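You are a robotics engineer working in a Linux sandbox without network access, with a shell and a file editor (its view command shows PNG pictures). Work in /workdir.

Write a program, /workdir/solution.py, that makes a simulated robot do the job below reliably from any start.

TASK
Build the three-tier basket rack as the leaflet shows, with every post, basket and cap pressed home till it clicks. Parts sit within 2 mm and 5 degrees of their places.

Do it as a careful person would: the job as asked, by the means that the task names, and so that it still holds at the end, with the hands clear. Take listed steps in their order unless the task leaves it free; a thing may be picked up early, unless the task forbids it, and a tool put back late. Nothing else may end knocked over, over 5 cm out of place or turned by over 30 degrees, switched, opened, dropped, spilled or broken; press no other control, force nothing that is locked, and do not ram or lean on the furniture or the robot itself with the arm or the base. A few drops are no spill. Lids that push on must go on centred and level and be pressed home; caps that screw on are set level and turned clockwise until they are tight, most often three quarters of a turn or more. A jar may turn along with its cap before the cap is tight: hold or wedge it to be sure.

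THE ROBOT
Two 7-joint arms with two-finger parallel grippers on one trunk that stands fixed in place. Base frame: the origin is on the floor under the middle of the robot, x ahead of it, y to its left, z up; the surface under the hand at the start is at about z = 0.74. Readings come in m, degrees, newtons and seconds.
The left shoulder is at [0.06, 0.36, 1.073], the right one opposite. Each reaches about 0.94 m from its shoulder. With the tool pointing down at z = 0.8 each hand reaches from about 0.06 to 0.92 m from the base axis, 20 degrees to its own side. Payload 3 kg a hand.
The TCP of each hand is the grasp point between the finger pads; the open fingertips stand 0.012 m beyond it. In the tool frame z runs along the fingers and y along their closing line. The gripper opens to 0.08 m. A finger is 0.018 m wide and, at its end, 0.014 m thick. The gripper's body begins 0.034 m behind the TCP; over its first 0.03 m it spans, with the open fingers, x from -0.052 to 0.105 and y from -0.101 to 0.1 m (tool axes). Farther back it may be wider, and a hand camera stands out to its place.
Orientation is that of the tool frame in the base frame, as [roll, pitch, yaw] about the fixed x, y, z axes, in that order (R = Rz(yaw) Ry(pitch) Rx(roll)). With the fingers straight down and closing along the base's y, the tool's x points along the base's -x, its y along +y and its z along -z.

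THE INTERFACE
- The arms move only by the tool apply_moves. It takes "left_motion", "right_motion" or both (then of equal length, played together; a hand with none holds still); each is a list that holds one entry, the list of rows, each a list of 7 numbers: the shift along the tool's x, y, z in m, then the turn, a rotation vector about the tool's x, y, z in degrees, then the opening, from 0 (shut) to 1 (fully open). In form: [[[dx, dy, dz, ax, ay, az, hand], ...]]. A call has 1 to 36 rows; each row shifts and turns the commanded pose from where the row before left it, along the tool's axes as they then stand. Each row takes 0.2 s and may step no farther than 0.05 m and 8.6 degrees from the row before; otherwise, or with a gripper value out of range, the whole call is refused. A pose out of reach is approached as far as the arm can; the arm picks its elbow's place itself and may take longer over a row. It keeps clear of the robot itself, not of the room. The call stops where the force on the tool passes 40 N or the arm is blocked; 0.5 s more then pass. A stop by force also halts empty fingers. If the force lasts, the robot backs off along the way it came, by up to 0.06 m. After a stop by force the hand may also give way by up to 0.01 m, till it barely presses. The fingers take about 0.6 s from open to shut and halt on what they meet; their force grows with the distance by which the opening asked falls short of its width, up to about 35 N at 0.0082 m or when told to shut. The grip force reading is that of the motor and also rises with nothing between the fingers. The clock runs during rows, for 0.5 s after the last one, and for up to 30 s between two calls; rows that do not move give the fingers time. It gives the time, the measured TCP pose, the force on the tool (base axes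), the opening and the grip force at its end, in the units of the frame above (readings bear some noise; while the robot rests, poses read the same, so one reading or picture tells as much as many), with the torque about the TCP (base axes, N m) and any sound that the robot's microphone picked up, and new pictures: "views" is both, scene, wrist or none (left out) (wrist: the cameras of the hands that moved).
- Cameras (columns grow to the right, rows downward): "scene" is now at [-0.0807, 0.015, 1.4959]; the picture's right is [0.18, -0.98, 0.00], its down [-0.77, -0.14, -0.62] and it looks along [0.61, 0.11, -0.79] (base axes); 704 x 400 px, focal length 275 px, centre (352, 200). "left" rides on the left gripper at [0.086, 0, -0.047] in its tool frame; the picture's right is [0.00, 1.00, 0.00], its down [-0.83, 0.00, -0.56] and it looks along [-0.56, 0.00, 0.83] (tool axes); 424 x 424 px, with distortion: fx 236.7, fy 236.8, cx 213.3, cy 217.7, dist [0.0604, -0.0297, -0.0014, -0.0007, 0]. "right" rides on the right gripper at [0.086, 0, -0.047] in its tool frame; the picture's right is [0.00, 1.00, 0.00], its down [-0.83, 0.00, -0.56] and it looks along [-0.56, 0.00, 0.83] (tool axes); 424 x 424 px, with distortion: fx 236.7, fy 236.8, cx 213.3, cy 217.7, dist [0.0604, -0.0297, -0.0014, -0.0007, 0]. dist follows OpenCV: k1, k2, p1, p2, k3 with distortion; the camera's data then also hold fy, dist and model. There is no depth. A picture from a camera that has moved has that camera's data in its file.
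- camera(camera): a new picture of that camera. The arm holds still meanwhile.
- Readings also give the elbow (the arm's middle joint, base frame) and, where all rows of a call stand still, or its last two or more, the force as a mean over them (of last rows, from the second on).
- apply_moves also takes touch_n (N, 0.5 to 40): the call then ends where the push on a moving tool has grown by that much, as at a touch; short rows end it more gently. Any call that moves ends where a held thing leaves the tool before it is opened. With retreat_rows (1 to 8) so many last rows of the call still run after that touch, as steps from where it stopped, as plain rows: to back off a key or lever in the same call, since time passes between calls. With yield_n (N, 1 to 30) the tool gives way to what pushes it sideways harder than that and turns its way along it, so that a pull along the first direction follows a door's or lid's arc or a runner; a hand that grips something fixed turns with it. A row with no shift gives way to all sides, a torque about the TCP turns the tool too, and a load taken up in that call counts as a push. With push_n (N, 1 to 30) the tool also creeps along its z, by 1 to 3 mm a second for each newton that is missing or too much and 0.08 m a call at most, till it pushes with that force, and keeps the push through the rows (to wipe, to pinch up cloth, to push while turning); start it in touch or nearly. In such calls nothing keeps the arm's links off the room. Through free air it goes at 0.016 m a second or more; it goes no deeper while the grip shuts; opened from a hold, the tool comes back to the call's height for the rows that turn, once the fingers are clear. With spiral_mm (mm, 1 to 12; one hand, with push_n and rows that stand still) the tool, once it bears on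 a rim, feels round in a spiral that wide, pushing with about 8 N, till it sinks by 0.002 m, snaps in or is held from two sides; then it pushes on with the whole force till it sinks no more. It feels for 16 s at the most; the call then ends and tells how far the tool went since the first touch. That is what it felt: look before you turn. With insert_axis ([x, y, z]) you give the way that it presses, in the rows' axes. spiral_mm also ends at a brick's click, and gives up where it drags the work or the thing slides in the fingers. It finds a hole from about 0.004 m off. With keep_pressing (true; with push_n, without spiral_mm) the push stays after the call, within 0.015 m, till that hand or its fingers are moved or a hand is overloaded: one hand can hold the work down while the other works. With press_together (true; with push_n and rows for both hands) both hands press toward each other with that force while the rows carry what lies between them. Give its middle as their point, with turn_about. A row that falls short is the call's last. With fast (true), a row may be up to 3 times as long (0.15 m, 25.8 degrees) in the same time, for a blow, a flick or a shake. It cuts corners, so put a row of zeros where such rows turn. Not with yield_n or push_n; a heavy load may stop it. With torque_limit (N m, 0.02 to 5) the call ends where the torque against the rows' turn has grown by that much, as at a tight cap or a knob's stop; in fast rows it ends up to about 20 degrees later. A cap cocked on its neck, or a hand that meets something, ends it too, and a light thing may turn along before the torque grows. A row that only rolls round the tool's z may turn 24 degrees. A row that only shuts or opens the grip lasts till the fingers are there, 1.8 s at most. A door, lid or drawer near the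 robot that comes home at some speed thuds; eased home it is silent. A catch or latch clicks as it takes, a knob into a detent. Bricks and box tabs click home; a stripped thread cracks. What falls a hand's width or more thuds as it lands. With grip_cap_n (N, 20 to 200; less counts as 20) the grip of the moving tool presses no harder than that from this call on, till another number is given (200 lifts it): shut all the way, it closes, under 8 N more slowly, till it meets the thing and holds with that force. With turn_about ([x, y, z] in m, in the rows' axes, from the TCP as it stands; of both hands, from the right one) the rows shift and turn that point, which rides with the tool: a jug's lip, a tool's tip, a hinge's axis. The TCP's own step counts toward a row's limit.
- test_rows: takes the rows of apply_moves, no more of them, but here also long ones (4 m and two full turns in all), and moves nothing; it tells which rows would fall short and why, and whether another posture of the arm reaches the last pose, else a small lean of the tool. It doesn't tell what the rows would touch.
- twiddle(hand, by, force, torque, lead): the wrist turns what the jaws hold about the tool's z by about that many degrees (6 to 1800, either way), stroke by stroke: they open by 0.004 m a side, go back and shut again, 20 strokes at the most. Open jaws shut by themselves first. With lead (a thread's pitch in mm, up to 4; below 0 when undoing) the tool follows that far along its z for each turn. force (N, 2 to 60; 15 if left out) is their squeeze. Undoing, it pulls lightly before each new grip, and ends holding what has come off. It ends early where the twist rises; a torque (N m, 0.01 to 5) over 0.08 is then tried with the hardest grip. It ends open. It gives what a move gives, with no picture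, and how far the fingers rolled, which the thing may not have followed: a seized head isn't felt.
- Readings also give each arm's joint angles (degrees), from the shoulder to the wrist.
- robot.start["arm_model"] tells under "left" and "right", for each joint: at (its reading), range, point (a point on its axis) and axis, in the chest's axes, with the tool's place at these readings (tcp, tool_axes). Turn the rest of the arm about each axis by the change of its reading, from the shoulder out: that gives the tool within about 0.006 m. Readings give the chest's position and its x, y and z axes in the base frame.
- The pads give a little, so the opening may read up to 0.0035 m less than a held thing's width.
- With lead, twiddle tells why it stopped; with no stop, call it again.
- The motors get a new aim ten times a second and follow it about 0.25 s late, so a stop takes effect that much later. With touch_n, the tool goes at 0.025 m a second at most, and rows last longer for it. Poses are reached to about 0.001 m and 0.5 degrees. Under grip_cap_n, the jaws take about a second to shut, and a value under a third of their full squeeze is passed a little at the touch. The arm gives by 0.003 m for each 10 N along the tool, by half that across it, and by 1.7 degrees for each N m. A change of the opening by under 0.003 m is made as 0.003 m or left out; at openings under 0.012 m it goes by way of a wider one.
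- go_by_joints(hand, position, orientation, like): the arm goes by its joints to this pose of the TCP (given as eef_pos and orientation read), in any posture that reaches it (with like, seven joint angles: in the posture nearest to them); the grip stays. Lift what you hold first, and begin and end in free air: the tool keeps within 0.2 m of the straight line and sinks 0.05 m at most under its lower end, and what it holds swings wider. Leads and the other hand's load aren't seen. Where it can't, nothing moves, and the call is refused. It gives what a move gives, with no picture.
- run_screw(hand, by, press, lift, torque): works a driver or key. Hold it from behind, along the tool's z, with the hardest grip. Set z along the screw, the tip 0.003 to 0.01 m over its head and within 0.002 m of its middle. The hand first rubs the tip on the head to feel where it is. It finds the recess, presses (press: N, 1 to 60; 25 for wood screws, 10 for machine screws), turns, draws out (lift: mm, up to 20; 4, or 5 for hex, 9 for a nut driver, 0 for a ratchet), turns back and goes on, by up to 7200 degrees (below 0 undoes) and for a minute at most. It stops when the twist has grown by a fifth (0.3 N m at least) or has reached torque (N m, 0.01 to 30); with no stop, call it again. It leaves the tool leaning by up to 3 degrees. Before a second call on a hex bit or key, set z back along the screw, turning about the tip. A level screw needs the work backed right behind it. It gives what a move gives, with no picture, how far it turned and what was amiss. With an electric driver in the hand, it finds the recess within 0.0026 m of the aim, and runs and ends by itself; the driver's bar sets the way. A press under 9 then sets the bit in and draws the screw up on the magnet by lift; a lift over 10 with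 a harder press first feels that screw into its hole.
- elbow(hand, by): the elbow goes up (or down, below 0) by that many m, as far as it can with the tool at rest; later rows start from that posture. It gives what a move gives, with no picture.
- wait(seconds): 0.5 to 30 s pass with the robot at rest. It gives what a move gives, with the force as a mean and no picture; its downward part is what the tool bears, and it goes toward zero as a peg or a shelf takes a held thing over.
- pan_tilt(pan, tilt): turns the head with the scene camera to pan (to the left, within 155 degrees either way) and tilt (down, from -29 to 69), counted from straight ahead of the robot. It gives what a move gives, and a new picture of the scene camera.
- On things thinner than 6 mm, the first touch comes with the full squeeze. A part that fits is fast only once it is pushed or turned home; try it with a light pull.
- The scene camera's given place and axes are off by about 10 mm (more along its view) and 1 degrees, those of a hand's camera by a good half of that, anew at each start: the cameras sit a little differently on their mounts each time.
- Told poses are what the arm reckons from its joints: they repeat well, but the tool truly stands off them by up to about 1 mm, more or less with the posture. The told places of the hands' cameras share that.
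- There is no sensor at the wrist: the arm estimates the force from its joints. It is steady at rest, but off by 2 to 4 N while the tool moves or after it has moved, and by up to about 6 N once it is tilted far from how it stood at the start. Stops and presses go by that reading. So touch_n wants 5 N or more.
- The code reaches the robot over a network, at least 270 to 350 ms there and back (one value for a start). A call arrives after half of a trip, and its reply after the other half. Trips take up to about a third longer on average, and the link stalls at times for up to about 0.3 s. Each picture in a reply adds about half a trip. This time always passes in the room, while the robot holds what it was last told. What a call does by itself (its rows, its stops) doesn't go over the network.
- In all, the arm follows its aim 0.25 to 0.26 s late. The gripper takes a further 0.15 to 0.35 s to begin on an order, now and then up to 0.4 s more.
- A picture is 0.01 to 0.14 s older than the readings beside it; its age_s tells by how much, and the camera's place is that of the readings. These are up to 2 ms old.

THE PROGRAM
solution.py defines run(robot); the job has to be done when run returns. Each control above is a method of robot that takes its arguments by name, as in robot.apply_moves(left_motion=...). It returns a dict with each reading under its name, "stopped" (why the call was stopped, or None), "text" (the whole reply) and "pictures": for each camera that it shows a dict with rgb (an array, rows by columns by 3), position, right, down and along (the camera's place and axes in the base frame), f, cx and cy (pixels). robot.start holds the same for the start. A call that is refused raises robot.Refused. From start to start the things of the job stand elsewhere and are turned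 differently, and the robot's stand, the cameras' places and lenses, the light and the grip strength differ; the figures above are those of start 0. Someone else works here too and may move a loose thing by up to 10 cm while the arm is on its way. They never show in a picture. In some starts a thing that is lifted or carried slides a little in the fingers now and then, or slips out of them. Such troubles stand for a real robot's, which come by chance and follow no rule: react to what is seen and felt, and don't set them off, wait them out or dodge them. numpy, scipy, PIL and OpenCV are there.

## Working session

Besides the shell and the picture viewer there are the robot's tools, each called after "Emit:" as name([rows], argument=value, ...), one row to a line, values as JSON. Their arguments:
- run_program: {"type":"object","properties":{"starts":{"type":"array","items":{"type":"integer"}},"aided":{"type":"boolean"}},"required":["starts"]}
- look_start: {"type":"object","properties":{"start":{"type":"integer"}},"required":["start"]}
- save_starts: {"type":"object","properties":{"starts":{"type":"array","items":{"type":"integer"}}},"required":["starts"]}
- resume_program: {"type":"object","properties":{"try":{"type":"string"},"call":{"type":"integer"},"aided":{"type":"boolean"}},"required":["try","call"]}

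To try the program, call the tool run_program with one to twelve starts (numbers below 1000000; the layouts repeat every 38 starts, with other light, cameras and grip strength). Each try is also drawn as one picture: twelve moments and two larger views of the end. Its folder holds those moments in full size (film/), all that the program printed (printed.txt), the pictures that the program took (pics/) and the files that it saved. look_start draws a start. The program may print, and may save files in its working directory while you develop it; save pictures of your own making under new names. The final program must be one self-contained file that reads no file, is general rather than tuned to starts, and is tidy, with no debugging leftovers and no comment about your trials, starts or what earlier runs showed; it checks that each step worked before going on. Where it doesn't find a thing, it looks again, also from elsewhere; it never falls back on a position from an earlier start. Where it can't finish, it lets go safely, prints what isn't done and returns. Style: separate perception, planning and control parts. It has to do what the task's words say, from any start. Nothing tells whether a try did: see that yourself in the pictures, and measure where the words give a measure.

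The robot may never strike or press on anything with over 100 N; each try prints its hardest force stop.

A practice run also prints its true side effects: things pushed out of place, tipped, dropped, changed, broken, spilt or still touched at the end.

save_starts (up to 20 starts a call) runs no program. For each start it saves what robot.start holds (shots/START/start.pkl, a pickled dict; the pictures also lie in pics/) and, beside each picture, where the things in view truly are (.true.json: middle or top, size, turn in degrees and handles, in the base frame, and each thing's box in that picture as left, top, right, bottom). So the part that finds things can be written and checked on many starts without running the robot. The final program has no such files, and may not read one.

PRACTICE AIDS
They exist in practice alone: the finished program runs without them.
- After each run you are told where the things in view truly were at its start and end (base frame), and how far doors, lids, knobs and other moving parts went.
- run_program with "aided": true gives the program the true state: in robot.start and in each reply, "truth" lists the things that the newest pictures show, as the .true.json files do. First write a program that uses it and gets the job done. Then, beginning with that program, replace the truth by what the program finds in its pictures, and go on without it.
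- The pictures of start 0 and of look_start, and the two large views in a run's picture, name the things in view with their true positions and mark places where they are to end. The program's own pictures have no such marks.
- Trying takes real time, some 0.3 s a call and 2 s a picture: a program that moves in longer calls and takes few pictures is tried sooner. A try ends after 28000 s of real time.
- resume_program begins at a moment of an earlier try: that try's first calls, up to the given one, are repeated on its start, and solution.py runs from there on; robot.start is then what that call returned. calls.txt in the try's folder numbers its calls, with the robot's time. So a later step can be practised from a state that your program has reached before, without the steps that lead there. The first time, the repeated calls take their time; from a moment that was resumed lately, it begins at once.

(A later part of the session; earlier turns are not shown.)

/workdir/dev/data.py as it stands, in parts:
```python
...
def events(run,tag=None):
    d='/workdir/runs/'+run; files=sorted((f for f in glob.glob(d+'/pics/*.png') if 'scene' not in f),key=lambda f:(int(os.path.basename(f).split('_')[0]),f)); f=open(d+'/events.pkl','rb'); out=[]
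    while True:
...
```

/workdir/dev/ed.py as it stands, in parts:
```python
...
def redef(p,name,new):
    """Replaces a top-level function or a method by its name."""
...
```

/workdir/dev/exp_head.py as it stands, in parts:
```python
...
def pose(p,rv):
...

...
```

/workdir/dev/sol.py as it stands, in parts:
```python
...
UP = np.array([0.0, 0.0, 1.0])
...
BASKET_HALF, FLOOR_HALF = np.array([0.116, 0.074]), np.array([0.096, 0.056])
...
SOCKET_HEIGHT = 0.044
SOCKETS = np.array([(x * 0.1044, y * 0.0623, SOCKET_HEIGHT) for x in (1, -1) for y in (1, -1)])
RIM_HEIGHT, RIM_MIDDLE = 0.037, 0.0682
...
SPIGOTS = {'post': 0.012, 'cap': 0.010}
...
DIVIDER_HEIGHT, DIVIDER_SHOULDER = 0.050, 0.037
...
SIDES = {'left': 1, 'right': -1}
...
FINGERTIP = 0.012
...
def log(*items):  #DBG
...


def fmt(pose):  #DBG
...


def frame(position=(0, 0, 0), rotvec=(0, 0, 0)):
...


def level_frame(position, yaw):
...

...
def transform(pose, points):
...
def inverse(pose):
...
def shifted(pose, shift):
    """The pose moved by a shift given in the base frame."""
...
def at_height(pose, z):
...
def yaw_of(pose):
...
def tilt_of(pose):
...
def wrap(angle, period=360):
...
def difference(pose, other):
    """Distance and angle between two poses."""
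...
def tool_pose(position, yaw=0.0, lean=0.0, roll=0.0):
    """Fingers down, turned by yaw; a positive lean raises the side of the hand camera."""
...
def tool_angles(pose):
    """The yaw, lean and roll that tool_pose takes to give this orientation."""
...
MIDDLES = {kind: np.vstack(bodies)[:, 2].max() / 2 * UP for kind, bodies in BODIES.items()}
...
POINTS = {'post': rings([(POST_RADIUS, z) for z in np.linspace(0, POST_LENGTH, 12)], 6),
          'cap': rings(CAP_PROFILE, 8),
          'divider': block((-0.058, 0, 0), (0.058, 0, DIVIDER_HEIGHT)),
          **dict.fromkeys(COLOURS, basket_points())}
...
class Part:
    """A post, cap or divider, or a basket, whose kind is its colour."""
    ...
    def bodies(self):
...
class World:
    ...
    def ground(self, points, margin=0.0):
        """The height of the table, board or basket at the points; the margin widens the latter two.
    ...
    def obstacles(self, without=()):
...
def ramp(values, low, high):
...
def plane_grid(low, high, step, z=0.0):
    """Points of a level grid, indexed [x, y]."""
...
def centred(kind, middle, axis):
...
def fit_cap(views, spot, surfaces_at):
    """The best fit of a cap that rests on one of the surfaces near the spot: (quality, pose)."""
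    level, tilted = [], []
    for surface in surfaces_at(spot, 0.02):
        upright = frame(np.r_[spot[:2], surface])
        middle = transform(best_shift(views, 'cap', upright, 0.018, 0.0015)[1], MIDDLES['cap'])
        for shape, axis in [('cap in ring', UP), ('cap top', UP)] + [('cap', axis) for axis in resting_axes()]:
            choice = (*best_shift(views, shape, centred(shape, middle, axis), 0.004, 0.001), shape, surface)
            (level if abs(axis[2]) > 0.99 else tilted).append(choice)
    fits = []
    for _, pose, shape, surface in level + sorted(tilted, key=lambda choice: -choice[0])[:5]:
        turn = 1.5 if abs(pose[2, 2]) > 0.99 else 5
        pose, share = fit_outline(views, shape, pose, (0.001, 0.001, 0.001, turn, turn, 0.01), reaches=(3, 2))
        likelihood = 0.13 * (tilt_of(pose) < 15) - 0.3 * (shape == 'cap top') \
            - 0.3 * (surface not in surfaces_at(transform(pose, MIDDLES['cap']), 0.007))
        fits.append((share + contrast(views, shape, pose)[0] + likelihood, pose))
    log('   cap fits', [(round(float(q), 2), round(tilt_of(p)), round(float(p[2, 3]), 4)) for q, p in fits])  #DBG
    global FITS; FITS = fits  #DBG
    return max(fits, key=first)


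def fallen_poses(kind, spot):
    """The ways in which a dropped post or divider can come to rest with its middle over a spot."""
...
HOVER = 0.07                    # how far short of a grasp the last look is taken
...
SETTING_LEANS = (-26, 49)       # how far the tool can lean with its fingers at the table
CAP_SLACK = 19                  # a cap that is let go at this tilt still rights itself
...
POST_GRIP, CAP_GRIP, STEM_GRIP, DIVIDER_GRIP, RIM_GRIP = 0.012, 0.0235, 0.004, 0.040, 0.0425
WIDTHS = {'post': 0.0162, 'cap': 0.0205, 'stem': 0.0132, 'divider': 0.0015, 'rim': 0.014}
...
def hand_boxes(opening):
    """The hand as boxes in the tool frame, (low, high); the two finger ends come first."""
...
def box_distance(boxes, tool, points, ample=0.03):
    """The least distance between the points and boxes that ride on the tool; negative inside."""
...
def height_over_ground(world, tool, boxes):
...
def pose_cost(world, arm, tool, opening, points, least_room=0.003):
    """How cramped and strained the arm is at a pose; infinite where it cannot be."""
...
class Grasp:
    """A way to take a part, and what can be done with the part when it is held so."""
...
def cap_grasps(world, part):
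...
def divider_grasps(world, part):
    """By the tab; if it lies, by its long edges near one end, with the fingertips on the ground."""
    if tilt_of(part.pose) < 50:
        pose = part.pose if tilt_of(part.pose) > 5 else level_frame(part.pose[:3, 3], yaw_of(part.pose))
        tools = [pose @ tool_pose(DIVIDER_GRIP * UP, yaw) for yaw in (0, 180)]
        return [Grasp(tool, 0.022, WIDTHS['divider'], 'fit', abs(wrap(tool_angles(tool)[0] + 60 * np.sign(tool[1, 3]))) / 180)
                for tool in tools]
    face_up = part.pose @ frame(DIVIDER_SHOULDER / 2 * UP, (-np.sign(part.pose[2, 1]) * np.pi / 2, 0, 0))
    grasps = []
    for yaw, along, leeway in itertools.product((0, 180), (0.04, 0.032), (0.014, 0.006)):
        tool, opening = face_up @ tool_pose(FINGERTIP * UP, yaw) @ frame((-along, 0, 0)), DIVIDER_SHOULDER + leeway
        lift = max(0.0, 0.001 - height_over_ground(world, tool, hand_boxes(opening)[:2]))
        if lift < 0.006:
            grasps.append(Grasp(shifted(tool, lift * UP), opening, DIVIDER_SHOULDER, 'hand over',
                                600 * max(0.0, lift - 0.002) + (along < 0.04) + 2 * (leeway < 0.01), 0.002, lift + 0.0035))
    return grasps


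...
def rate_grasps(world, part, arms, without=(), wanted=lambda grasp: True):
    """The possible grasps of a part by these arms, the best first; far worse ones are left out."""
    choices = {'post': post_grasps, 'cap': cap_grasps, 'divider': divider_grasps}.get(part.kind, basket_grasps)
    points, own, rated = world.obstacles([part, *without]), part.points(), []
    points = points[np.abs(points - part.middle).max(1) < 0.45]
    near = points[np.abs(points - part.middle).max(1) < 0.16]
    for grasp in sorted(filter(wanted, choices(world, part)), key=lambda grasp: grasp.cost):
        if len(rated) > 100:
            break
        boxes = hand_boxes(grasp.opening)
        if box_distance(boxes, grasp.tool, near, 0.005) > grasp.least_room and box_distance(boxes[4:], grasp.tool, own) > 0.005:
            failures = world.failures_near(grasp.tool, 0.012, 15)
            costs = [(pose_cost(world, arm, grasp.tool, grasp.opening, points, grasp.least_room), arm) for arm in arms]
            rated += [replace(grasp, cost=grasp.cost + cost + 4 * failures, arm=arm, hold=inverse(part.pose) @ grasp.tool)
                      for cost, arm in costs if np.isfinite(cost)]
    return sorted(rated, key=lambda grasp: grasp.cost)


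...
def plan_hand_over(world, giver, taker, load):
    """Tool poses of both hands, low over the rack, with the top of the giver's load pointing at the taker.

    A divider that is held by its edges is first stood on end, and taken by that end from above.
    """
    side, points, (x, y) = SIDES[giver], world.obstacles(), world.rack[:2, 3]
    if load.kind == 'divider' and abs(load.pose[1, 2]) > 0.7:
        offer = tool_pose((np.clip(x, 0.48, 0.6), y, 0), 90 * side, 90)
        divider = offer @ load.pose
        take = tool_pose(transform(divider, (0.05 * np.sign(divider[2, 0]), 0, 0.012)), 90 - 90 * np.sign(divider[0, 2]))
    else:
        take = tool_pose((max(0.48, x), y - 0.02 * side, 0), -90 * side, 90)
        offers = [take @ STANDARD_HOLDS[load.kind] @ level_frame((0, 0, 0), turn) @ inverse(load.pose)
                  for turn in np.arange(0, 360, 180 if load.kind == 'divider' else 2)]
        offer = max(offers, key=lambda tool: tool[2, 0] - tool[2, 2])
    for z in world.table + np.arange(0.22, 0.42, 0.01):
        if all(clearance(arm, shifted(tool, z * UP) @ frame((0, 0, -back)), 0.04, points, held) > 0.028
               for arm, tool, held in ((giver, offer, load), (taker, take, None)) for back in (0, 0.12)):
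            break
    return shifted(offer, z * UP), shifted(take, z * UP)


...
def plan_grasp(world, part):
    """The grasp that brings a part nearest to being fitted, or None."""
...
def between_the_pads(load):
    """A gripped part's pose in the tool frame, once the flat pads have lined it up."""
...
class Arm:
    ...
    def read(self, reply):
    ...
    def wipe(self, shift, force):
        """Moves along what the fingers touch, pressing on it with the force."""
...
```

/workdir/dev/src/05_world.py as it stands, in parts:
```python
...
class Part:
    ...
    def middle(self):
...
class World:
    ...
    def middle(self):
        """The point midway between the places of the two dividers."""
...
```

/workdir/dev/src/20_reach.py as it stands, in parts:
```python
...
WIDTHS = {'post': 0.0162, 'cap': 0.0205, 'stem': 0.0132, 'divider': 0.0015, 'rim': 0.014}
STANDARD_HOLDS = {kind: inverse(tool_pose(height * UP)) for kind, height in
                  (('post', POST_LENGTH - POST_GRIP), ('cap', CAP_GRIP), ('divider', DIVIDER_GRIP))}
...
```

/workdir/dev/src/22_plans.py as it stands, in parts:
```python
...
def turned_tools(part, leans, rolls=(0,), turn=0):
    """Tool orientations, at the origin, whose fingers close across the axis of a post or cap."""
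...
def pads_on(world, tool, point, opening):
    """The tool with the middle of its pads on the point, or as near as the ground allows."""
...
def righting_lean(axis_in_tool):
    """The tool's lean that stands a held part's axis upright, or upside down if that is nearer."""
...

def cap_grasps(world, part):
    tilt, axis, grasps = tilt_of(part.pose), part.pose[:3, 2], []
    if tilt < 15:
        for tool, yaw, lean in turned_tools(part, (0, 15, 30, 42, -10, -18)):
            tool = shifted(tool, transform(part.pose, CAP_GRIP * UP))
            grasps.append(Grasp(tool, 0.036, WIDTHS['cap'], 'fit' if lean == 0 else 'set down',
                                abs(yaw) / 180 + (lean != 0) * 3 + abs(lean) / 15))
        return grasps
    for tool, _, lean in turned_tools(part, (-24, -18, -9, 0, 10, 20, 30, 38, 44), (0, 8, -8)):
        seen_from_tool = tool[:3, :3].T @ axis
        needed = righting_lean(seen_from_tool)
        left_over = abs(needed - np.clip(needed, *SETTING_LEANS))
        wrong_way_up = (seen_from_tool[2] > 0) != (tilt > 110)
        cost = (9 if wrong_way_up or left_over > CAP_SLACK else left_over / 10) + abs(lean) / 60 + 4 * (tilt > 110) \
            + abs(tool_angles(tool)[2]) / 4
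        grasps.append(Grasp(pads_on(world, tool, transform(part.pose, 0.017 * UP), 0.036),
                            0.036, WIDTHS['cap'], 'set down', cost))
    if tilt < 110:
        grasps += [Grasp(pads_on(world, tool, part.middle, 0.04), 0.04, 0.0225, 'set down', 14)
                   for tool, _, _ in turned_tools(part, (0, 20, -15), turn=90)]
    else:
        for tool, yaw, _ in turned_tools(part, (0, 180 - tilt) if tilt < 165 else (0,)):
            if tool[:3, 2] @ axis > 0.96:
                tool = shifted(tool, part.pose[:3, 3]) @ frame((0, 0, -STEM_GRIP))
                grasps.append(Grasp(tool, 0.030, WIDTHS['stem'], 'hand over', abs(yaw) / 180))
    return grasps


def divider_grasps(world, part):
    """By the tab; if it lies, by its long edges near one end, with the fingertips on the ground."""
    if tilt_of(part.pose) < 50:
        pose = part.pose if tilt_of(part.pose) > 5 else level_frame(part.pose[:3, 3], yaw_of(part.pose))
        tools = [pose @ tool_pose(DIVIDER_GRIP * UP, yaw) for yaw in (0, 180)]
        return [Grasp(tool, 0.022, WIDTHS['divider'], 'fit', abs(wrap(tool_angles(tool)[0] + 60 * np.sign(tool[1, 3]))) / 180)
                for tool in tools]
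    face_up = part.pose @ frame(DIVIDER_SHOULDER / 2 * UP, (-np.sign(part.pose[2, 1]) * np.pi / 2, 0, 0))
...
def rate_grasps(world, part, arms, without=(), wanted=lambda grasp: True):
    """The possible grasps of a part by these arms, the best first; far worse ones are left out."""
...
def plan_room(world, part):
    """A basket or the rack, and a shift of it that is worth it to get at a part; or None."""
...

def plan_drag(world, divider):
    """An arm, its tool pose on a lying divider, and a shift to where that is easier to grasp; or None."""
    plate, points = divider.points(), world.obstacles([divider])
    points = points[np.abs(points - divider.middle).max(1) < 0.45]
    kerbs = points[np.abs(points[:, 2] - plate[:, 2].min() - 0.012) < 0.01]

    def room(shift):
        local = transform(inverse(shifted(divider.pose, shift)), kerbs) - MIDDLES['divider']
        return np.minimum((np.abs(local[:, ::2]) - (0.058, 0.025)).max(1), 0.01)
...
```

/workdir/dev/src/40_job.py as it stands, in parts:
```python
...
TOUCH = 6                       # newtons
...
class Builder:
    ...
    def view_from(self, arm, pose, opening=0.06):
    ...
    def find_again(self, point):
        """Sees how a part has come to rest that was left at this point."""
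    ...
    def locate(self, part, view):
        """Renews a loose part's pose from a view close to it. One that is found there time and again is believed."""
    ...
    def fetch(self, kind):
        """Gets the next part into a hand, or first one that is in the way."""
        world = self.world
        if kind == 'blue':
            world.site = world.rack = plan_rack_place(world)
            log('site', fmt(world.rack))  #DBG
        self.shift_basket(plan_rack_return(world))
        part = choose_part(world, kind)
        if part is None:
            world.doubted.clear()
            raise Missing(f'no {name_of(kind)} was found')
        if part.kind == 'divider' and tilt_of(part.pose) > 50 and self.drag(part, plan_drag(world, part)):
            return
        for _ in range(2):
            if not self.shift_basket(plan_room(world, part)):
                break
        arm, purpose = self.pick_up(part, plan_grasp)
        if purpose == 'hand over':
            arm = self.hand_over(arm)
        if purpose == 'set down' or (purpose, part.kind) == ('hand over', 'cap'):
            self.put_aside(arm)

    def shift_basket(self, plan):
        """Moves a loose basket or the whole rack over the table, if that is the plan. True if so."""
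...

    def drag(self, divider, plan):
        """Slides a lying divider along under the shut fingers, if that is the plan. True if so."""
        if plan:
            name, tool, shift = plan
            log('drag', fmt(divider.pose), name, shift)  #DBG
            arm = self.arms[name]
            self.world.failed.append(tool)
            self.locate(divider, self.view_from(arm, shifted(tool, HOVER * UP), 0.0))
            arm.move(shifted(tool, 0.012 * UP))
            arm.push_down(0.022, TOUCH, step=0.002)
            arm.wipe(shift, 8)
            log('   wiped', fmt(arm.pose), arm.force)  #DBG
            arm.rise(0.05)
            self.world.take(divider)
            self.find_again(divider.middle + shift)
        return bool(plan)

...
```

```bash
cd /workdir/runs; for s in 252 255 256; do echo == $s; t=$(grep "INJECT divider" 045_start$s/log.txt | awk '{print $1}'); awk -v t=$t '$1>t' 045_start$s/log.txt | grep "pick\|grasp\|grip\|touched\|TROUBLE\|drag\|wiped\|locate\|shift\|hand over\|STOP" | cut -c1-150 | head -32; done
```

```text
== 252
  883    STOP injected drop (607.9 -9.2 1054.8 | -179.8 -0.2 172.3) 0.0
  883 TROUBLE the divider slipped out of the fingers
  942 pick divider (432.0 -351.0 748.9 | 0.0 0.0 92.0)
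  952    locate divider (432.0 -351.0 748.9 | 0.0 0.0 92.0) -> (431.3 -353.7 749.1 | 0.0 0.1 89.7)
  952    grasp right fit 0.22 [90.  0.  0.] 0.109
  958    locate divider (431.3 -353.7 749.1 | 0.0 0.1 89.7) -> (430.7 -353.7 749.1 | -0.0 0.1 89.8)
  965    grip divider 0.002 [0.6, 1.5, 0.4]
 1007 pick divider (473.5 148.5 753.4 | 87.8 5.2 -53.4)
 1007    grasp left hand over 10.94 [-53.   5.   2.] 0.253
 1019    locate divider (473.5 148.5 753.4 | 87.8 5.2 -53.4) -> (473.6 148.5 754.6 | 88.3 5.2 -53.3)
 1024    touched at (-0.4 0.4 0.1 | 0.0 0.2 0.2)
 1026    grip divider 0.0 [2.1, -0.4, 0.3]
 1028 TROUBLE the fingers missed the divider
 1086 pick divider (473.2 142.7 752.5 | 87.2 5.6 -61.2)
 1086    grasp left hand over 16.01 [-61.   6.   3.] 0.246
 1093    locate divider (473.2 142.7 752.5 | 87.2 5.6 -61.2) -> (473.1 143.2 753.7 | 87.5 5.7 -60.9)
 1098    touched at (0.2 0.1 -0.0 | -0.2 -0.1 0.1)
 1101    grip divider 0.0 [1.6, -0.9, 0.1]
 1103 TROUBLE the fingers missed the divider
 1161 drag (476.1 128.1 751.2 | 88.6 9.8 -74.1) left [ 0.012 -0.048  0.   ]
 1165    locate divider (476.1 128.1 751.2 | 88.6 9.8 -74.1) -> (475.7 128.3 751.5 | 88.4 9.8 -74.0)
 1174    wiped (464.2 74.0 759.8 | 179.9 -0.1 150.1) [0.7, 2.5, 5.4]
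 1183 drag (487.6 87.7 746.9 | 90.4 4.2 -74.1) left [-0.012 -0.024  0.   ]
 1187    locate divider (487.6 87.7 746.9 | 90.4 4.2 -74.1) -> (487.3 87.6 747.2 | 90.1 4.2 -74.1)
 1194    wiped (452.4 57.0 756.5 | 179.9 0.0 179.6) [1.4, 0.2, 0.8]
 1204 drag (479.6 69.9 741.3 | 89.3 -0.6 -73.8) left [-0.048 -0.012  0.   ]
 1208    locate divider (479.6 69.9 741.3 | 89.3 -0.6 -73.8) -> (478.6 70.4 742.2 | 88.8 -0.6 -73.8)
 1217    wiped (409.0 50.7 754.7 | -180.0 -0.1 -179.8) [6.1, -0.3, 8.2]
 1230 pick divider (437.1 57.7 741.7 | 88.7 -0.6 -73.5)
 1230    grasp left hand over 10.41 [-73.  -1.   1.] 0.249
 1238    locate divider (437.1 57.7 741.7 | 88.7 -0.6 -73.5) -> (437.3 58.2 742.4 | 89.4 -0.6 -73.3)
 1243    touched at (1.0 0.1 2.0 | 0.2 0.1 -0.1)
== 255
 1499    STOP injected drop (599.6 224.9 980.3 | -179.9 -0.2 -131.8) 0.0
 1499 TROUBLE the divider slipped out of the fingers
 1557 shift yellow [-1.11022302e-16 -4.00000000e-02  0.00000000e+00]
 1557 pick yellow (677.2 37.5 925.7 | 0.0 0.0 -90.3)
 1557    grasp right fit 0.77 [90. -0. 12.] 0.143
 1572    locate yellow (677.2 37.5 925.7 | 0.0 0.0 -90.3) -> (677.5 38.3 926.4 | -0.2 0.2 -90.2)
 1577    locate yellow (677.5 38.3 926.4 | -0.2 0.2 -90.2) -> (677.7 38.0 926.5 | 0.1 0.4 -90.0)
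 1579    grip yellow 0.0143 [2.2, 0.9, 1.1]
 1591 pick divider (562.4 241.7 756.7 | 87.8 -15.9 84.0)
 1591    grasp left hand over 10.63 [ 84. -16.   2.] 0.036
 1603    locate divider (562.4 241.7 756.7 | 87.8 -15.9 84.0) -> (561.8 239.8 757.2 | 87.9 -15.9 84.3)
 1610    grip divider 0.0358 [-0.9, 1.7, 1.7]
 1611 hand over
 1632    grip divider 0.002 [0.6, 1.8, 0.2]
 1638 hand over
 1669    grip divider 0.002 [-3.9, 3.1, -0.8]
== 256
 1102    STOP injected drop (648.5 89.1 1053.5 | 179.7 -0.1 168.0) 0.0
 1102 TROUBLE the divider slipped out of the fingers
 1160 pick divider (483.0 -249.0 748.8 | 0.0 0.0 92.0)
 1168    locate divider (483.0 -249.0 748.8 | 0.0 0.0 92.0) -> (482.2 -253.7 748.9 | -0.6 0.1 89.8)
 1168    grasp right fit 0.22 [90.  0.  0.] 0.171
 1175    locate divider (482.2 -253.7 748.9 | -0.6 0.1 89.8) -> (482.6 -253.7 748.9 | -0.6 0.1 90.0)
 1181    grip divider 0.0019 [-0.1, -0.4, -0.6]
 1223 pick divider (550.6 250.4 767.1 | 109.0 0.1 173.3)
 1223    grasp left hand over 10.01 [-7. -0. 19.] 0.241
 1233    locate divider (550.6 250.4 767.1 | 109.0 0.1 173.3) -> (550.3 251.1 768.1 | 109.3 0.2 173.2)
 1239    touched at (-0.0 0.1 0.6 | -0.3 -0.1 0.1)
 1241    grip divider 0.0 [-1.9, 1.7, -0.2]
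 1242 TROUBLE the fingers missed the divider
 1292 pick divider (550.6 250.1 766.6 | 108.4 0.1 173.4)
 1292    grasp left hand over 10.56 [173.   0. -18.] 0.057
 1303    locate divider (550.6 250.1 766.6 | 108.4 0.1 173.4) -> (550.9 250.4 767.8 | 108.9 0.1 173.3)
 1308    touched at (-1.0 -0.4 0.4 | 0.3 0.1 -0.0)
 1310    grip divider 0.0 [-1.2, 0.3, 0.3]
 1312 TROUBLE the fingers missed the divider
 1379 drag (551.0 250.4 766.7 | 108.1 0.3 175.3) left [ 0.12  -0.012  0.   ]
 1384    locate divider (551.0 250.4 766.7 | 108.1 0.3 175.3) -> (550.5 250.3 767.1 | 109.0 0.5 174.7)
 1398    wiped (673.8 261.6 763.7 | -180.0 0.1 -119.9) [-5.6, 1.8, 9.4]
 1417 pick divider (650.7 239.9 750.6 | 88.6 -0.1 170.8)
 1417    grasp left hand over 10.06 [171.  -0.   1.] 0.047
 1428    locate divider (650.7 239.9 750.6 | 88.6 -0.1 170.8) -> (651.3 239.7 751.4 | 89.3 -0.1 170.8)
 1434    grip divider 0.0358 [-2.0, 2.7, 3.6]
 1436 hand over
 1465    grip divider 0.0019 [-1.6, 1.4, 0.7]
 1471 hand over
 1499    grip divider 0.0019 [-0.1, 1.2, 2.7]
```

```bash
cd /workdir/dev; ./pe <<'EOF'
sub('12_parts.py','''    return max(fits, key=first)


def follow(view''','''    quality, pose = max(fits, key=first)
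    standing = tilt_of(pose) < 10
    return quality, at_height(pose, min(surfaces, key=lambda z: abs(z - pose[2, 3]))) if standing else pose


def follow(view''')
sub('22_plans.py','''    for yaw, along, leeway in itertools.product((0, 180), (0.04, 0.032), (0.014, 0.006)):
        tool, opening = face_up @ tool_pose(FINGERTIP * UP, yaw) @ frame((-along, 0, 0)), DIVIDER_SHOULDER + leeway
        lift = max(0.0, 0.001 - height_over_ground(world, tool, hand_boxes(opening)[:2]))
        if lift < 0.006:
            grasps.append(Grasp(shifted(tool, lift * UP), opening, DIVIDER_SHOULDER, 'hand over',
                                600 * max(0.0, lift - 0.002) + (along < 0.04) + 2 * (leeway < 0.01), 0.002, lift + 0.0035))
''','''    for yaw, lean, along, leeway in itertools.product((0, 180), (0, 10, 20), (0.04, 0.032), (0.014, 0.006)):
        tool = face_up @ level_frame((0, 0, 0), yaw) @ tool_pose((along, 0, 0), 0, lean) @ frame(-FINGERTIP * UP)
        opening = DIVIDER_SHOULDER + leeway
        lift = max(0.0, 0.001 - height_over_ground(world, tool, hand_boxes(opening)[:2]))
        if lift < 0.006:
            cost = 600 * max(0.0, lift - 0.002) + lean / 3 + (along < 0.04) + 2 * (leeway < 0.01)
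            grasps.append(Grasp(shifted(tool, lift * UP), opening, DIVIDER_SHOULDER, 'hand over', cost, 0.002, lift + 0.0035))
''')
sub('22_plans.py','''        boxes = hand_boxes(grasp.opening)
        if box_distance(boxes, grasp.tool, near, 0.005) > grasp.least_room and box_distance(boxes[4:], grasp.tool, own) > 0.005:
''','''        boxes, deepest = hand_boxes(grasp.opening), grasp.tool @ frame(grasp.overshoot / 2 * UP)
        if box_distance(boxes, deepest, near, 0.005) > grasp.least_room and box_distance(boxes[4:], grasp.tool, own) > 0.005:
''')
sub('22_plans.py','''        take = tool_pose(transform(divider, (0.05 * np.sign(divider[2, 0]), 0, 0.012)), 90 - 90 * np.sign(divider[0, 2]))
''','''        end = np.sign(divider[2, 0])
        take = divider @ frame((0.05 * end, 0, 0.012), (0, end * np.pi / 2, 0)) @ tool_pose((0, 0, 0), 90 + 90 * end)
''')
EOF
cat > /tmp/t5.py <<'EOF'
from data import *
import sol
sol.log=lambda *a:None
e=[e for e in events('045_start254','state')][-1]; w0=e.world; w0.site=w0.rack; w0.failed=[]; w0.doubted=[]
print(fmt(w0.rack),w0.filled,w0.slotted,[ (p.kind,fmt(p.pose)) for p in w0.loose])
w=replace(w0,loose=[p for p in w0.loose if p.kind=='divider'])
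for p in w.loose:
    g=plan_grasp(w,p); print(g and (g.arm,g.cost,tool_angles(g.tool).round(),g.purpose))
    if g:
        load=Part('divider',inverse(g.tool)@p.pose); load.pose=between_the_pads(load); other=[a for a in SIDES if a!=g.arm][0]
        offer,take=plan_hand_over(w,g.arm,other,load); d=offer@load.pose
        old=tool_pose(transform(d,(0.05*np.sign(d[2,0]),0,0.012)),90-90*np.sign(d[0,2]))
        print(fmt(offer),fmt(take),fmt(old),difference(take,old))
# flat case: same as before?
for yaw in (0,50,130,200):
  for flip in (1,-1):
    p=Part('divider',level_frame((.5,.2,.75),yaw)@frame(rotvec=(flip*np.pi/2,0,0)))
    for g in divider_grasps(w,p)[::12]:
        load=Part('divider',inverse(g.tool)@p.pose); load.pose=between_the_pads(load)
        for giver,other in (('left','right'),('right','left')):
            offer,take=plan_hand_over(w,giver,other,load); d=offer@load.pose
            old=tool_pose(transform(d,(0.05*np.sign(d[2,0]),0,0.012)),90-90*np.sign(d[0,2])); print(np.round(difference(take,old),3),end=' ')
EOF
./py -W ignore /tmp/t5.py
```

```text
(684.3 14.1 925.2 | 0.0 0.0 89.4) [3, 1, 0, 2] [1] [('divider', '(676.4 -48.5 948.4 | 87.8 -20.1 -175.7)')]
('right', np.float64(13.89675737373741), array([-176.,  -10.,    2.]), 'hand over')
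(600.0 14.1 1079.2 | -90.0 -90.0 0.0) (606.5 41.8 1167.9 | 170.0 -0.0 0.0) (606.5 41.8 1167.9 | 180.0 0.0 -0.0) (np.float64(0.0), np.float64(10.00000000000001))
[0. 0.] [0. 0.] [0. 0.] [0. 0.] [0. 0.] [0. 0.] [0. 0.] [0. 0.] [0. 0.] [0. 0.] [0. 0.] [0. 0.] [0. 0.] [0. 0.] [0. 0.] [0. 0.] [0. 0.] [0. 0.] [0. 0.] [0. 0.] [0. 0.] [0. 0.] [0. 0.] [0. 0.] [0. 0.] [0. 0.] [0. 0.] [0. 0.] [0. 0.] [0. 0.] [0. 0.] [0. 0.] 
```

```bash
cd /workdir/dev; cat > /tmp/t6.py <<'EOF'
from data import *
import sol
sol.log=lambda *a:None
rng=np.random.default_rng(1)
def world(run):
    e=[e for e in events(run,'state')][-1]; w=e.world; w.site=w.rack; w.failed=[]; w.doubted=[]; w.loose=[]; w.slotted=[]; return w
W=[world(r) for r in('045_start254','045_start261','044_start237','044_start230')]
def rest(kind,pose,z):
    b=np.vstack(Part(kind,pose).bodies()); return shifted(pose,(z-b[:,2].min())*UP)
def inside(kind,pose,w):
    b=transform(inverse(w.rack),np.vstack(Part(kind,pose).bodies()))
    return (np.abs(b[:,:2])<np.array([.101,.058])+.2*b[:,2:]).all()
bad=[];n=0;t=time.time()
while n<120:
    w=W[n%4]; w.filled=list(rng.permutation(4)[:rng.integers(4)])
    tilt=np.radians(rng.choice([0,69,90,90,90,134,180])); a=rng.uniform(0,6.28)
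    xy=np.clip(rng.uniform(-1.4,1.4,2),-1,1)*(.1,.058); ax=np.array([np.sin(tilt)*np.cos(a),np.sin(tilt)*np.sin(a),np.cos(tilt)])
    for k in range(20):
        pose=rest('cap',centred('cap',transform(w.rack,(*xy,.01)),ax),w.rack[2,3]+.0015)
        if inside('cap',pose,w): break
        b=transform(inverse(w.rack),np.vstack(Part('cap',pose).bodies())); xy=xy-np.sign(xy)*.001*((np.abs(b[:,:2])>np.array([.101,.058])+.2*b[:,2:]).any(0))
    p=Part('cap',pose); w.loose=[p]; n+=1
    if not plan_grasp(w,p): bad.append((round(np.degrees(tilt)),(xy*1e3).round(),round(wrap(np.degrees(a)-yaw_of(w.rack))),len(w.filled)))
print(len(bad),n,time.time()-t)
for b in bad: print(b)
EOF
./py -W ignore /tmp/t6.py
```

```text
94 120 15.561464786529541
(90, array([71.,  6.]), 100, 2)
(0, array([-92., -16.]), 75, 3)
(69, array([-61.,  -2.]), -178, 2)
(134, array([-62., -48.]), 105, 0)
(90, array([77., 18.]), -45, 2)
(134, array([-93.,  23.]), 77, 0)
(90, array([90.,  2.]), 5, 0)
(0, array([51., 47.]), -154, 3)
(134, array([-90.,  48.]), 159, 2)
(90, array([-89.,  24.]), 10, 3)
(134, array([-80.,  23.]), 13, 1)
(90, array([90., 47.]), 61, 1)
(134, array([ 90., -48.]), -12, 2)
(69, array([ 54., -48.]), 26, 0)
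(134, array([ 12., -49.]), 35, 0)
(69, array([-68.,  43.]), -62, 0)
(0, array([-61., -30.]), -15, 0)
(180, array([82., 42.]), -170, 0)
(180, array([-91.,  -2.]), 91, 3)
(0, array([ 80., -33.]), -88, 1)
(0, array([-87., -17.]), 176, 3)
(90, array([ 90., -47.]), -127, 2)
(0, array([ 92., -35.]), 89, 0)
(134, array([-90., -32.]), -124, 1)
(69, array([30., 47.]), 36, 1)
(90, array([ 29., -34.]), 174, 2)
(69, array([91.,  6.]), 117, 3)
(134, array([-88.,  28.]), -76, 2)
(69, array([-91.,   2.]), -106, 2)
(180, array([-91., -48.]), -41, 2)
(90, array([92., 46.]), -107, 2)
(90, array([-90., -47.]), -111, 2)
(0, array([-67., -38.]), 127, 0)
(134, array([ 30., -49.]), 145, 0)
(69, array([-89., -46.]), -131, 2)
(90, array([-51., -46.]), -130, 0)
(69, array([ 71., -26.]), -102, 0)
(90, array([ 90., -13.]), 33, 0)
(0, array([-92.,  -6.]), 132, 3)
(90, array([-89.,  46.]), 133, 2)
(0, array([-92., -49.]), 161, 3)
(180, array([ 71., -48.]), 36, 2)
(90, array([ 90., -46.]), 76, 2)
(90, array([-70., -16.]), 135, 3)
(90, array([-92., -47.]), -66, 0)
(0, array([-92.,  23.]), -138, 3)
(69, array([21., 49.]), 9, 0)
(69, array([ 69., -47.]), -152, 0)
(90, array([-80.,  45.]), -75, 1)
(69, array([-89.,  -2.]), 21, 3)
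(90, array([-92.,  47.]), 91, 1)
(90, array([ 46., -47.]), -117, 3)
(0, array([ 49., -48.]), -133, 1)
(0, array([92., 31.]), -44, 2)
(90, array([87., 46.]), -108, 3)
(134, array([-70., -49.]), 132, 1)
(90, array([ 90., -15.]), -132, 0)
(90, array([-60.,  48.]), 10, 3)
(180, array([-79., -29.]), 168, 2)
(90, array([ 89., -47.]), 37, 0)
(90, array([89., 37.]), 166, 0)
(69, array([-8., 47.]), 62, 0)
(134, array([-90., -17.]), 161, 2)
(90, array([-90.,  35.]), 118, 3)
(180, array([-78., -48.]), -140, 1)
(180, array([60., 48.]), 7, 0)
(90, array([-64.,  21.]), -159, 2)
(90, array([-89., -20.]), -124, 3)
(180, array([-66., -48.]), -119, 1)
(90, array([78., 47.]), 114, 3)
(90, array([-52., -40.]), 120, 0)
(90, array([ 65., -15.]), -129, 2)
(90, array([-89., -12.]), -136, 1)
(90, array([-90., -28.]), 174, 2)
(90, array([90., 46.]), -73, 3)
(180, array([91., 41.]), 124, 2)
(134, array([ 38., -23.]), 20, 1)
(0, array([-92., -49.]), -62, 1)
(134, array([ 80., -23.]), 86, 0)
(69, array([37., 46.]), -119, 1)
(134, array([-64.,  49.]), -127, 2)
(69, array([-90.,  44.]), -3, 1)
(69, array([-43., -47.]), -30, 3)
(69, array([90., 46.]), -123, 1)
(90, array([-92., -48.]), -89, 0)
(90, array([-81.,  42.]), -87, 3)
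(69, array([31., 49.]), 14, 2)
(90, array([23., 47.]), 71, 2)
(90, array([ 4., 46.]), 125, 1)
(134, array([ 92., -21.]), -128, 3)
(90, array([-74.,  49.]), -159, 1)
(134, array([ 90., -50.]), 25, 0)
(134, array([-58.,  49.]), -1, 3)
(134, array([ -5., -23.]), -41, 1)
```

```bash
cd /workdir/dev; cat > /tmp/t7.py <<'EOF'
exec(open('/tmp/t6.py').read().split('bad=[]')[0])
for w in W:
    w.filled=[]
    p=Part('cap',w.rack@frame((-.061,-.03,.0015))); w.loose=[p]
    pts=w.obstacles([p]); print(fmt(w.rack), w.table)
    for g in cap_grasps(w,p)[::6][:24:3]:
        b=hand_boxes(g.opening)
        print(tool_angles(g.tool).round(),[round(box_distance(b[i:i+1],g.tool,pts),3) for i in range(7)],round(height_over_ground(w,g.tool,b[2:]),3),[round(pose_cost(w,a,g.tool,g.opening,pts),1) for a in SIDES])
    break
EOF
./py -W ignore /tmp/t7.py
```

```text
(684.3 14.1 925.2 | 0.0 0.0 89.4) 0.7392495353459785
[-180.    0.    0.] [np.float64(0.013), np.float64(0.013), np.float64(0.003), np.float64(0.026), np.float64(0.015), np.float64(0.015), np.float64(0.03)] -0.005 [inf, inf]
[-135.    0.    0.] [np.float64(0.007), np.float64(0.013), np.float64(-0.002), np.float64(0.03), np.float64(0.015), np.float64(0.015), np.float64(0.03)] -0.005 [inf, inf]
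[-90.   0.   0.] [np.float64(0.004), np.float64(0.013), np.float64(-0.005), np.float64(0.03), np.float64(0.015), np.float64(0.015), np.float64(0.03)] 0.015 [inf, inf]
[-45.   0.   0.] [np.float64(0.007), np.float64(0.013), np.float64(0.002), np.float64(0.008), np.float64(0.015), np.float64(0.015), np.float64(0.03)] -0.005 [inf, inf]
[0. 0. 0.] [np.float64(0.013), np.float64(0.013), np.float64(0.026), np.float64(0.003), np.float64(0.015), np.float64(0.015), np.float64(0.03)] -0.005 [inf, inf]
[45.  0.  0.] [np.float64(0.013), np.float64(0.007), np.float64(0.03), np.float64(-0.002), np.float64(0.015), np.float64(0.015), np.float64(0.03)] -0.005 [inf, inf]
[90.  0.  0.] [np.float64(0.013), np.float64(0.004), np.float64(0.03), np.float64(-0.005), np.float64(0.015), np.float64(0.015), np.float64(0.03)] 0.015 [inf, inf]
[135.   0.   0.] [np.float64(0.013), np.float64(0.007), np.float64(0.008), np.float64(0.002), np.float64(0.015), np.float64(0.015), np.float64(0.03)] -0.005 [inf, inf]
```

```bash
cd /workdir/dev; ./pe <<'EOF'
sub('05_world.py',"(across[..., 0] > FLOOR_HALF[0] - margin) \\\n                & (local[..., 2] > RIM_HEIGHT)","(across[..., 0] > SOCKETS[0, 0] - margin) \\\n                & (local[..., 2] > SOCKET_HEIGHT - 0.002)")
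redef('22_plans.py','cap_grasps','''def cap_grasps(world, part):
    """In a cramped place, the fingers may also open less, and be set a little beside the cap's middle."""
    grasps = roomy_cap_grasps(world, part)
    return grasps + [replace(grasp, tool=grasp.tool @ frame((aside, 0, 0)), opening=grasp.width + 0.009, least_room=0.001,
                             cost=grasp.cost + 3 + 500 * abs(aside))
                     for grasp in grasps for aside in ((0, 0.004, -0.004) if abs(grasp.tool[2, 0]) < 0.2 else (0,))]


def roomy_cap_grasps(world, part):
    tilt, axis, grasps = tilt_of(part.pose), part.pose[:3, 2], []
    if tilt < 15:
        for tool, yaw, lean in turned_tools(part, (0, 15, 30, 42, -10, -18)):
            tool = shifted(tool, transform(part.pose, CAP_GRIP * UP))
            grasps.append(Grasp(tool, 0.036, WIDTHS['cap'], 'fit' if lean == 0 else 'set down',
                                abs(yaw) / 180 + (lean != 0) * 3 + abs(lean) / 15))
        return grasps
    for tool, _, lean in turned_tools(part, (-24, -18, -9, 0, 10, 20, 30, 38, 44), (0, 8, -8)):
        seen_from_tool = tool[:3, :3].T @ axis
        needed = righting_lean(seen_from_tool)
        left_over = abs(needed - np.clip(needed, *SETTING_LEANS))
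        wrong_way_up = (seen_from_tool[2] > 0) != (tilt > 110)
        cost = (9 if wrong_way_up or left_over > CAP_SLACK else left_over / 10) + abs(lean) / 60 + 4 * (tilt > 110) \\
            + abs(tool_angles(tool)[2]) / 4
        grasps.append(Grasp(pads_on(world, tool, transform(part.pose, 0.017 * UP), 0.036),
                            0.036, WIDTHS['cap'], 'set down', cost))
    if tilt < 110:
        grasps += [Grasp(pads_on(world, tool, part.middle, 0.04), 0.04, 0.0225, 'set down', 14)
                   for tool, _, _ in turned_tools(part, (0, 20, -15), turn=90)]
    else:
        for tool, yaw, _ in turned_tools(part, (0, 180 - tilt) if tilt < 165 else (0,)):
            if tool[:3, 2] @ axis > 0.96:
                tool = shifted(tool, part.pose[:3, 3]) @ frame((0, 0, -STEM_GRIP))
                grasps.append(Grasp(tool, 0.030, WIDTHS['stem'], 'hand over', abs(yaw) / 180))
    return grasps
''')
EOF
sed -i 's/^for b in bad: print(b)/print([(b[0],*map(int,b[1]),b[2],b[3]) for b in sorted(bad,key=lambda b:b[0])])/' /tmp/t6.py; ./py -W ignore /tmp/t6.py
```

```text
67 120 25.78275966644287
[(0, 92, -35, 89, 0), (0, -92, -49, 161, 3), (0, 92, 31, -44, 2), (0, -92, -49, -62, 1), (69, 54, -48, 26, 0), (69, 30, 47, 36, 1), (69, 91, 6, 117, 3), (69, -91, 2, -106, 2), (69, -89, -46, -131, 2), (69, 71, -26, -102, 0), (69, 69, -47, -152, 0), (69, -89, -2, 21, 3), (69, -8, 47, 62, 0), (69, 37, 46, -119, 1), (69, -90, 44, -3, 1), (69, -43, -47, -30, 3), (69, 90, 46, -123, 1), (69, 31, 49, 14, 2), (90, -89, 24, 10, 3), (90, 90, 47, 61, 1), (90, 90, -47, -127, 2), (90, 92, 46, -107, 2), (90, -90, -47, -111, 2), (90, -51, -46, -130, 0), (90, 90, -13, 33, 0), (90, -89, 46, 133, 2), (90, 90, -46, 76, 2), (90, -92, -47, -66, 0), (90, -80, 45, -75, 1), (90, -92, 47, 91, 1), (90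, 46, -47, -117, 3), (90, 87, 46, -108, 3), (90, 90, -15, -132, 0), (90, -60, 48, 10, 3), (90, 89, -47, 37, 0), (90, 89, 37, 166, 0), (90, -90, 35, 118, 3), (90, -89, -20, -124, 3), (90, 78, 47, 114, 3), (90, -89, -12, -136, 1), (90, -90, -28, 174, 2), (90, 90, 46, -73, 3), (90, -92, -48, -89, 0), (90, -81, 42, -87, 3), (90, 23, 47, 71, 2), (90, 4, 46, 125, 1), (90, -74, 49, -159, 1), (134, -93, 23, 77, 0), (134, -90, 48, 159, 2), (134, 90, -48, -12, 2), (134, 12, -49, 35, 0), (134, -90, -32, -124, 1), (134, -88, 28, -76, 2), (134, 30, -49, 145, 0), (134, -70, -49, 132, 1), (134, -90, -17, 161, 2), (134, 80, -23, 86, 0), (134, -64, 49, -127, 2), (134, 92, -21, -128, 3), (134, 90, -50, 25, 0), (134, -58, 49, -1, 3), (180, 82, 42, -170, 0), (180, -91, -48, -41, 2), (180, 71, -48, 36, 2), (180, -79, -29, 168, 2), (180, -78, -48, -140, 1), (180, 91, 41, 124, 2)]
```

```bash
cd /workdir/dev; ./pe <<'EOF'
sub('22_plans.py','''    if tilt < 110:
        grasps += [Grasp(pads_on(world, tool, part.middle, 0.04), 0.04, 0.0225, 'set down', 14)
                   for tool, _, _ in turned_tools(part, (0, 20, -15), turn=90)]
    else:
        for tool, yaw, _ in turned_tools(part, (0, 180 - tilt) if tilt < 165 else (0,)):
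            if tool[:3, 2] @ axis > 0.96:
                tool = shifted(tool, part.pose[:3, 3]) @ frame((0, 0, -STEM_GRIP))
                grasps.append(Grasp(tool, 0.030, WIDTHS['stem'], 'hand over', abs(yaw) / 180))
    return grasps
''','''    for skew in np.arange(-75, 91, 15) if tilt < 162 else ():
        grasps += [Grasp(pads_on(world, tool, transform(part.pose, 0.014 * UP), 0.04), 0.04, CAP_ANYHOW, 'set down',
                         14 + min(abs(skew), 90 - abs(skew)) / 15) for tool, _, _ in turned_tools(part, (0, 20, -15), turn=skew)]
    for tool, yaw, _ in turned_tools(part, (0, 180 - tilt) if tilt < 165 else (0,)) if tilt > 110 else ():
        if tool[:3, 2] @ axis > 0.96:
            tool = shifted(tool, part.pose[:3, 3]) @ frame((0, 0, -STEM_GRIP))
            grasps.append(Grasp(tool, 0.030, WIDTHS['stem'], 'hand over', abs(yaw) / 180))
    return grasps
''')
sub('20_reach.py',"STANDARD_HOLDS =","CAP_ANYHOW = 0.023              # the width of a cap that is taken askew or by its ends\nSTANDARD_HOLDS =")
EOF
./py -W ignore /tmp/t6.py
```

```text
52 120 31.422508001327515
[(0, 92, -35, 89, 0), (0, -92, -49, 161, 3), (0, 92, 31, -44, 2), (0, -92, -49, -62, 1), (69, -91, 2, -106, 2), (69, -89, -46, -131, 2), (69, 69, -47, -152, 0), (69, -89, -2, 21, 3), (69, -90, 44, -3, 1), (69, -43, -47, -30, 3), (69, 90, 46, -123, 1), (69, 31, 49, 14, 2), (90, -89, 24, 10, 3), (90, 90, 47, 61, 1), (90, 90, -47, -127, 2), (90, 92, 46, -107, 2), (90, -90, -47, -111, 2), (90, -89, 46, 133, 2), (90, 90, -46, 76, 2), (90, -92, -47, -66, 0), (90, -80, 45, -75, 1), (90, -92, 47, 91, 1), (90, 46, -47, -117, 3), (90, 87, 46, -108, 3), (90, -60, 48, 10, 3), (90, 89, -47, 37, 0), (90, 89, 37, 166, 0), (90, -90, 35, 118, 3), (90, -89, -20, -124, 3), (90, 78, 47, 114, 3), (90, -90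, -28, 174, 2), (90, 90, 46, -73, 3), (90, -92, -48, -89, 0), (90, -81, 42, -87, 3), (90, -74, 49, -159, 1), (134, -93, 23, 77, 0), (134, -90, 48, 159, 2), (134, 90, -48, -12, 2), (134, -90, -32, -124, 1), (134, -88, 28, -76, 2), (134, -70, -49, 132, 1), (134, -90, -17, 161, 2), (134, -64, 49, -127, 2), (134, 92, -21, -128, 3), (134, 90, -50, 25, 0), (134, -58, 49, -1, 3), (180, 82, 42, -170, 0), (180, -91, -48, -41, 2), (180, 71, -48, 36, 2), (180, -79, -29, 168, 2), (180, -78, -48, -140, 1), (180, 91, 41, 124, 2)]
```

```bash
cd /workdir/dev; ./pe <<'EOF'
redef('22_plans.py','plan_drag','''def plan_drag(world, part):
    """An arm, its tool pose on top of a part, and a shift to where that is easier to grasp; or None.

    That is for a lying divider, and for a post or cap that cannot be grasped at all.
    """
    flat = part.kind == 'divider'
    body, points = part.points(), world.obstacles([part])
    points = points[np.abs(points - part.middle).max(1) < 0.45]
    kerbs = points[np.abs(points[:, 2] - body[:, 2].min() - 0.012) < 0.01]
    half_size = np.ptp(POINTS[part.kind], axis=0) / 2 + [0, flat, 0]

    def room(shift):
        local = transform(inverse(shifted(part.pose, shift)), kerbs) - MIDDLES[part.kind]
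        return np.minimum((np.abs(local) - half_size).max(1), 0.01)

    def is_free(shift):
        way = np.outer((0.25, 0.5, 0.75, 1), shift)
        over_ground = body[:, 2] - world.ground(body + way[:, None])
        return all((room(step) > room(np.zeros(3)) - 0.001).all() for step in way) \\
            and -0.003 < over_ground.min() and over_ground.max() < 0.03 \\
            and (part.middle + shift)[0] > world.front_edge + 0.015

    def cost_after(shift):
        grasps = rate_grasps(world, Part(part.kind, shifted(part.pose, shift)), SIDES, [part])
        failures = sum(np.linalg.norm(tool[:3, 3] - part.middle - shift) < 0.05 for tool in world.failed)
        overhang = ramp(world.front_edge - (body + shift)[:, 0].min(), -0.015, 0.015) * shift.any()
        return grasps[0].cost + 2 * failures + 10 * np.linalg.norm(shift) + 6 * overhang if grasps else np.inf

    cost_to_beat = cost_after(np.zeros(3)) - 2.5
    if cost_to_beat < (0 if flat else np.inf):
        return None
    reach, step = (0.12, 0.012) if flat else (0.04, 0.02)
    shifts = filter(is_free, plane_grid((-reach, -reach), (reach, reach), step).reshape(-1, 3))
    top = part.middle + (FINGERTIP + (not flat) * half_size[0]) * UP
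    for cost, shift in sorted(((cost_after(shift), shift) for shift in shifts), key=first)[:20]:
        tools = [tool_pose(top + ahead * shift, yaw) for yaw in np.arange(-180, 180, 30) for ahead in (0, 0.12)]
        strain, arm, tool = min(((sum(pose_cost(world, arm, shifted(tool, u * shift), 0.0, points, 0.001) for u in (0, 0.5, 1))
                                  + abs(tool_angles(tool)[0]) / 180 + 200 * np.linalg.norm(tool[:3, 3] - top), arm, tool)
                                 for arm in SIDES for tool in tools), key=first)
        if cost < cost_to_beat and np.isfinite(strain):
            return arm, tool, shift
    return None
''')
sub('40_job.py','''        if part.kind == 'divider' and tilt_of(part.pose) > 50 and self.drag(part, plan_drag(world, part)):
            return
        for _ in range(2):
            if not self.shift_basket(plan_room(world, part)):
                break
''','''        if part.kind == 'divider' and tilt_of(part.pose) > 50 and self.drag(part, plan_drag(world, part)):
            return
        for _ in range(2):
            if not self.shift_basket(plan_room(world, part)):
                break
        if part.kind in SPIGOTS and self.drag(part, plan_drag(world, part)):
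            return
''')
sub('40_job.py','''    def drag(self, divider, plan):
        """Slides a lying divider along under the shut fingers, if that is the plan. True if so."""''','''    def drag(self, part, plan):
        """Slides a part along under the shut fingers, if that is the plan. True if so."""''')
sub('40_job.py',"log('drag', fmt(divider.pose)","log('drag', part.kind, fmt(part.pose)")
sub('40_job.py',"self.locate(divider, self.view_from(arm, shifted(tool, HOVER * UP), 0.0))","self.locate(part, self.view_from(arm, shifted(tool, HOVER * UP), 0.0))")
sub('40_job.py',"arm.wipe(shift, 8)","arm.wipe(shift, 8 if part.kind == 'divider' else TOUCH)")
sub('40_job.py','''            self.world.take(divider)
            self.find_again(divider.middle + shift)''','''            self.world.take(part)
            self.find_again(part.middle + shift)''')
EOF
sed -i 's/if not plan_grasp(w,p): bad/if not plan_grasp(w,p) and not plan_drag(w,p): bad/' /tmp/t6.py; ./py -W ignore /tmp/t6.py
```

```text
5 120 92.42957520484924
[(90, 90, 47, 61, 1), (90, 90, -47, -127, 2), (90, 89, -47, 37, 0), (134, -90, 48, 159, 2), (134, 90, -50, 25, 0)]
```

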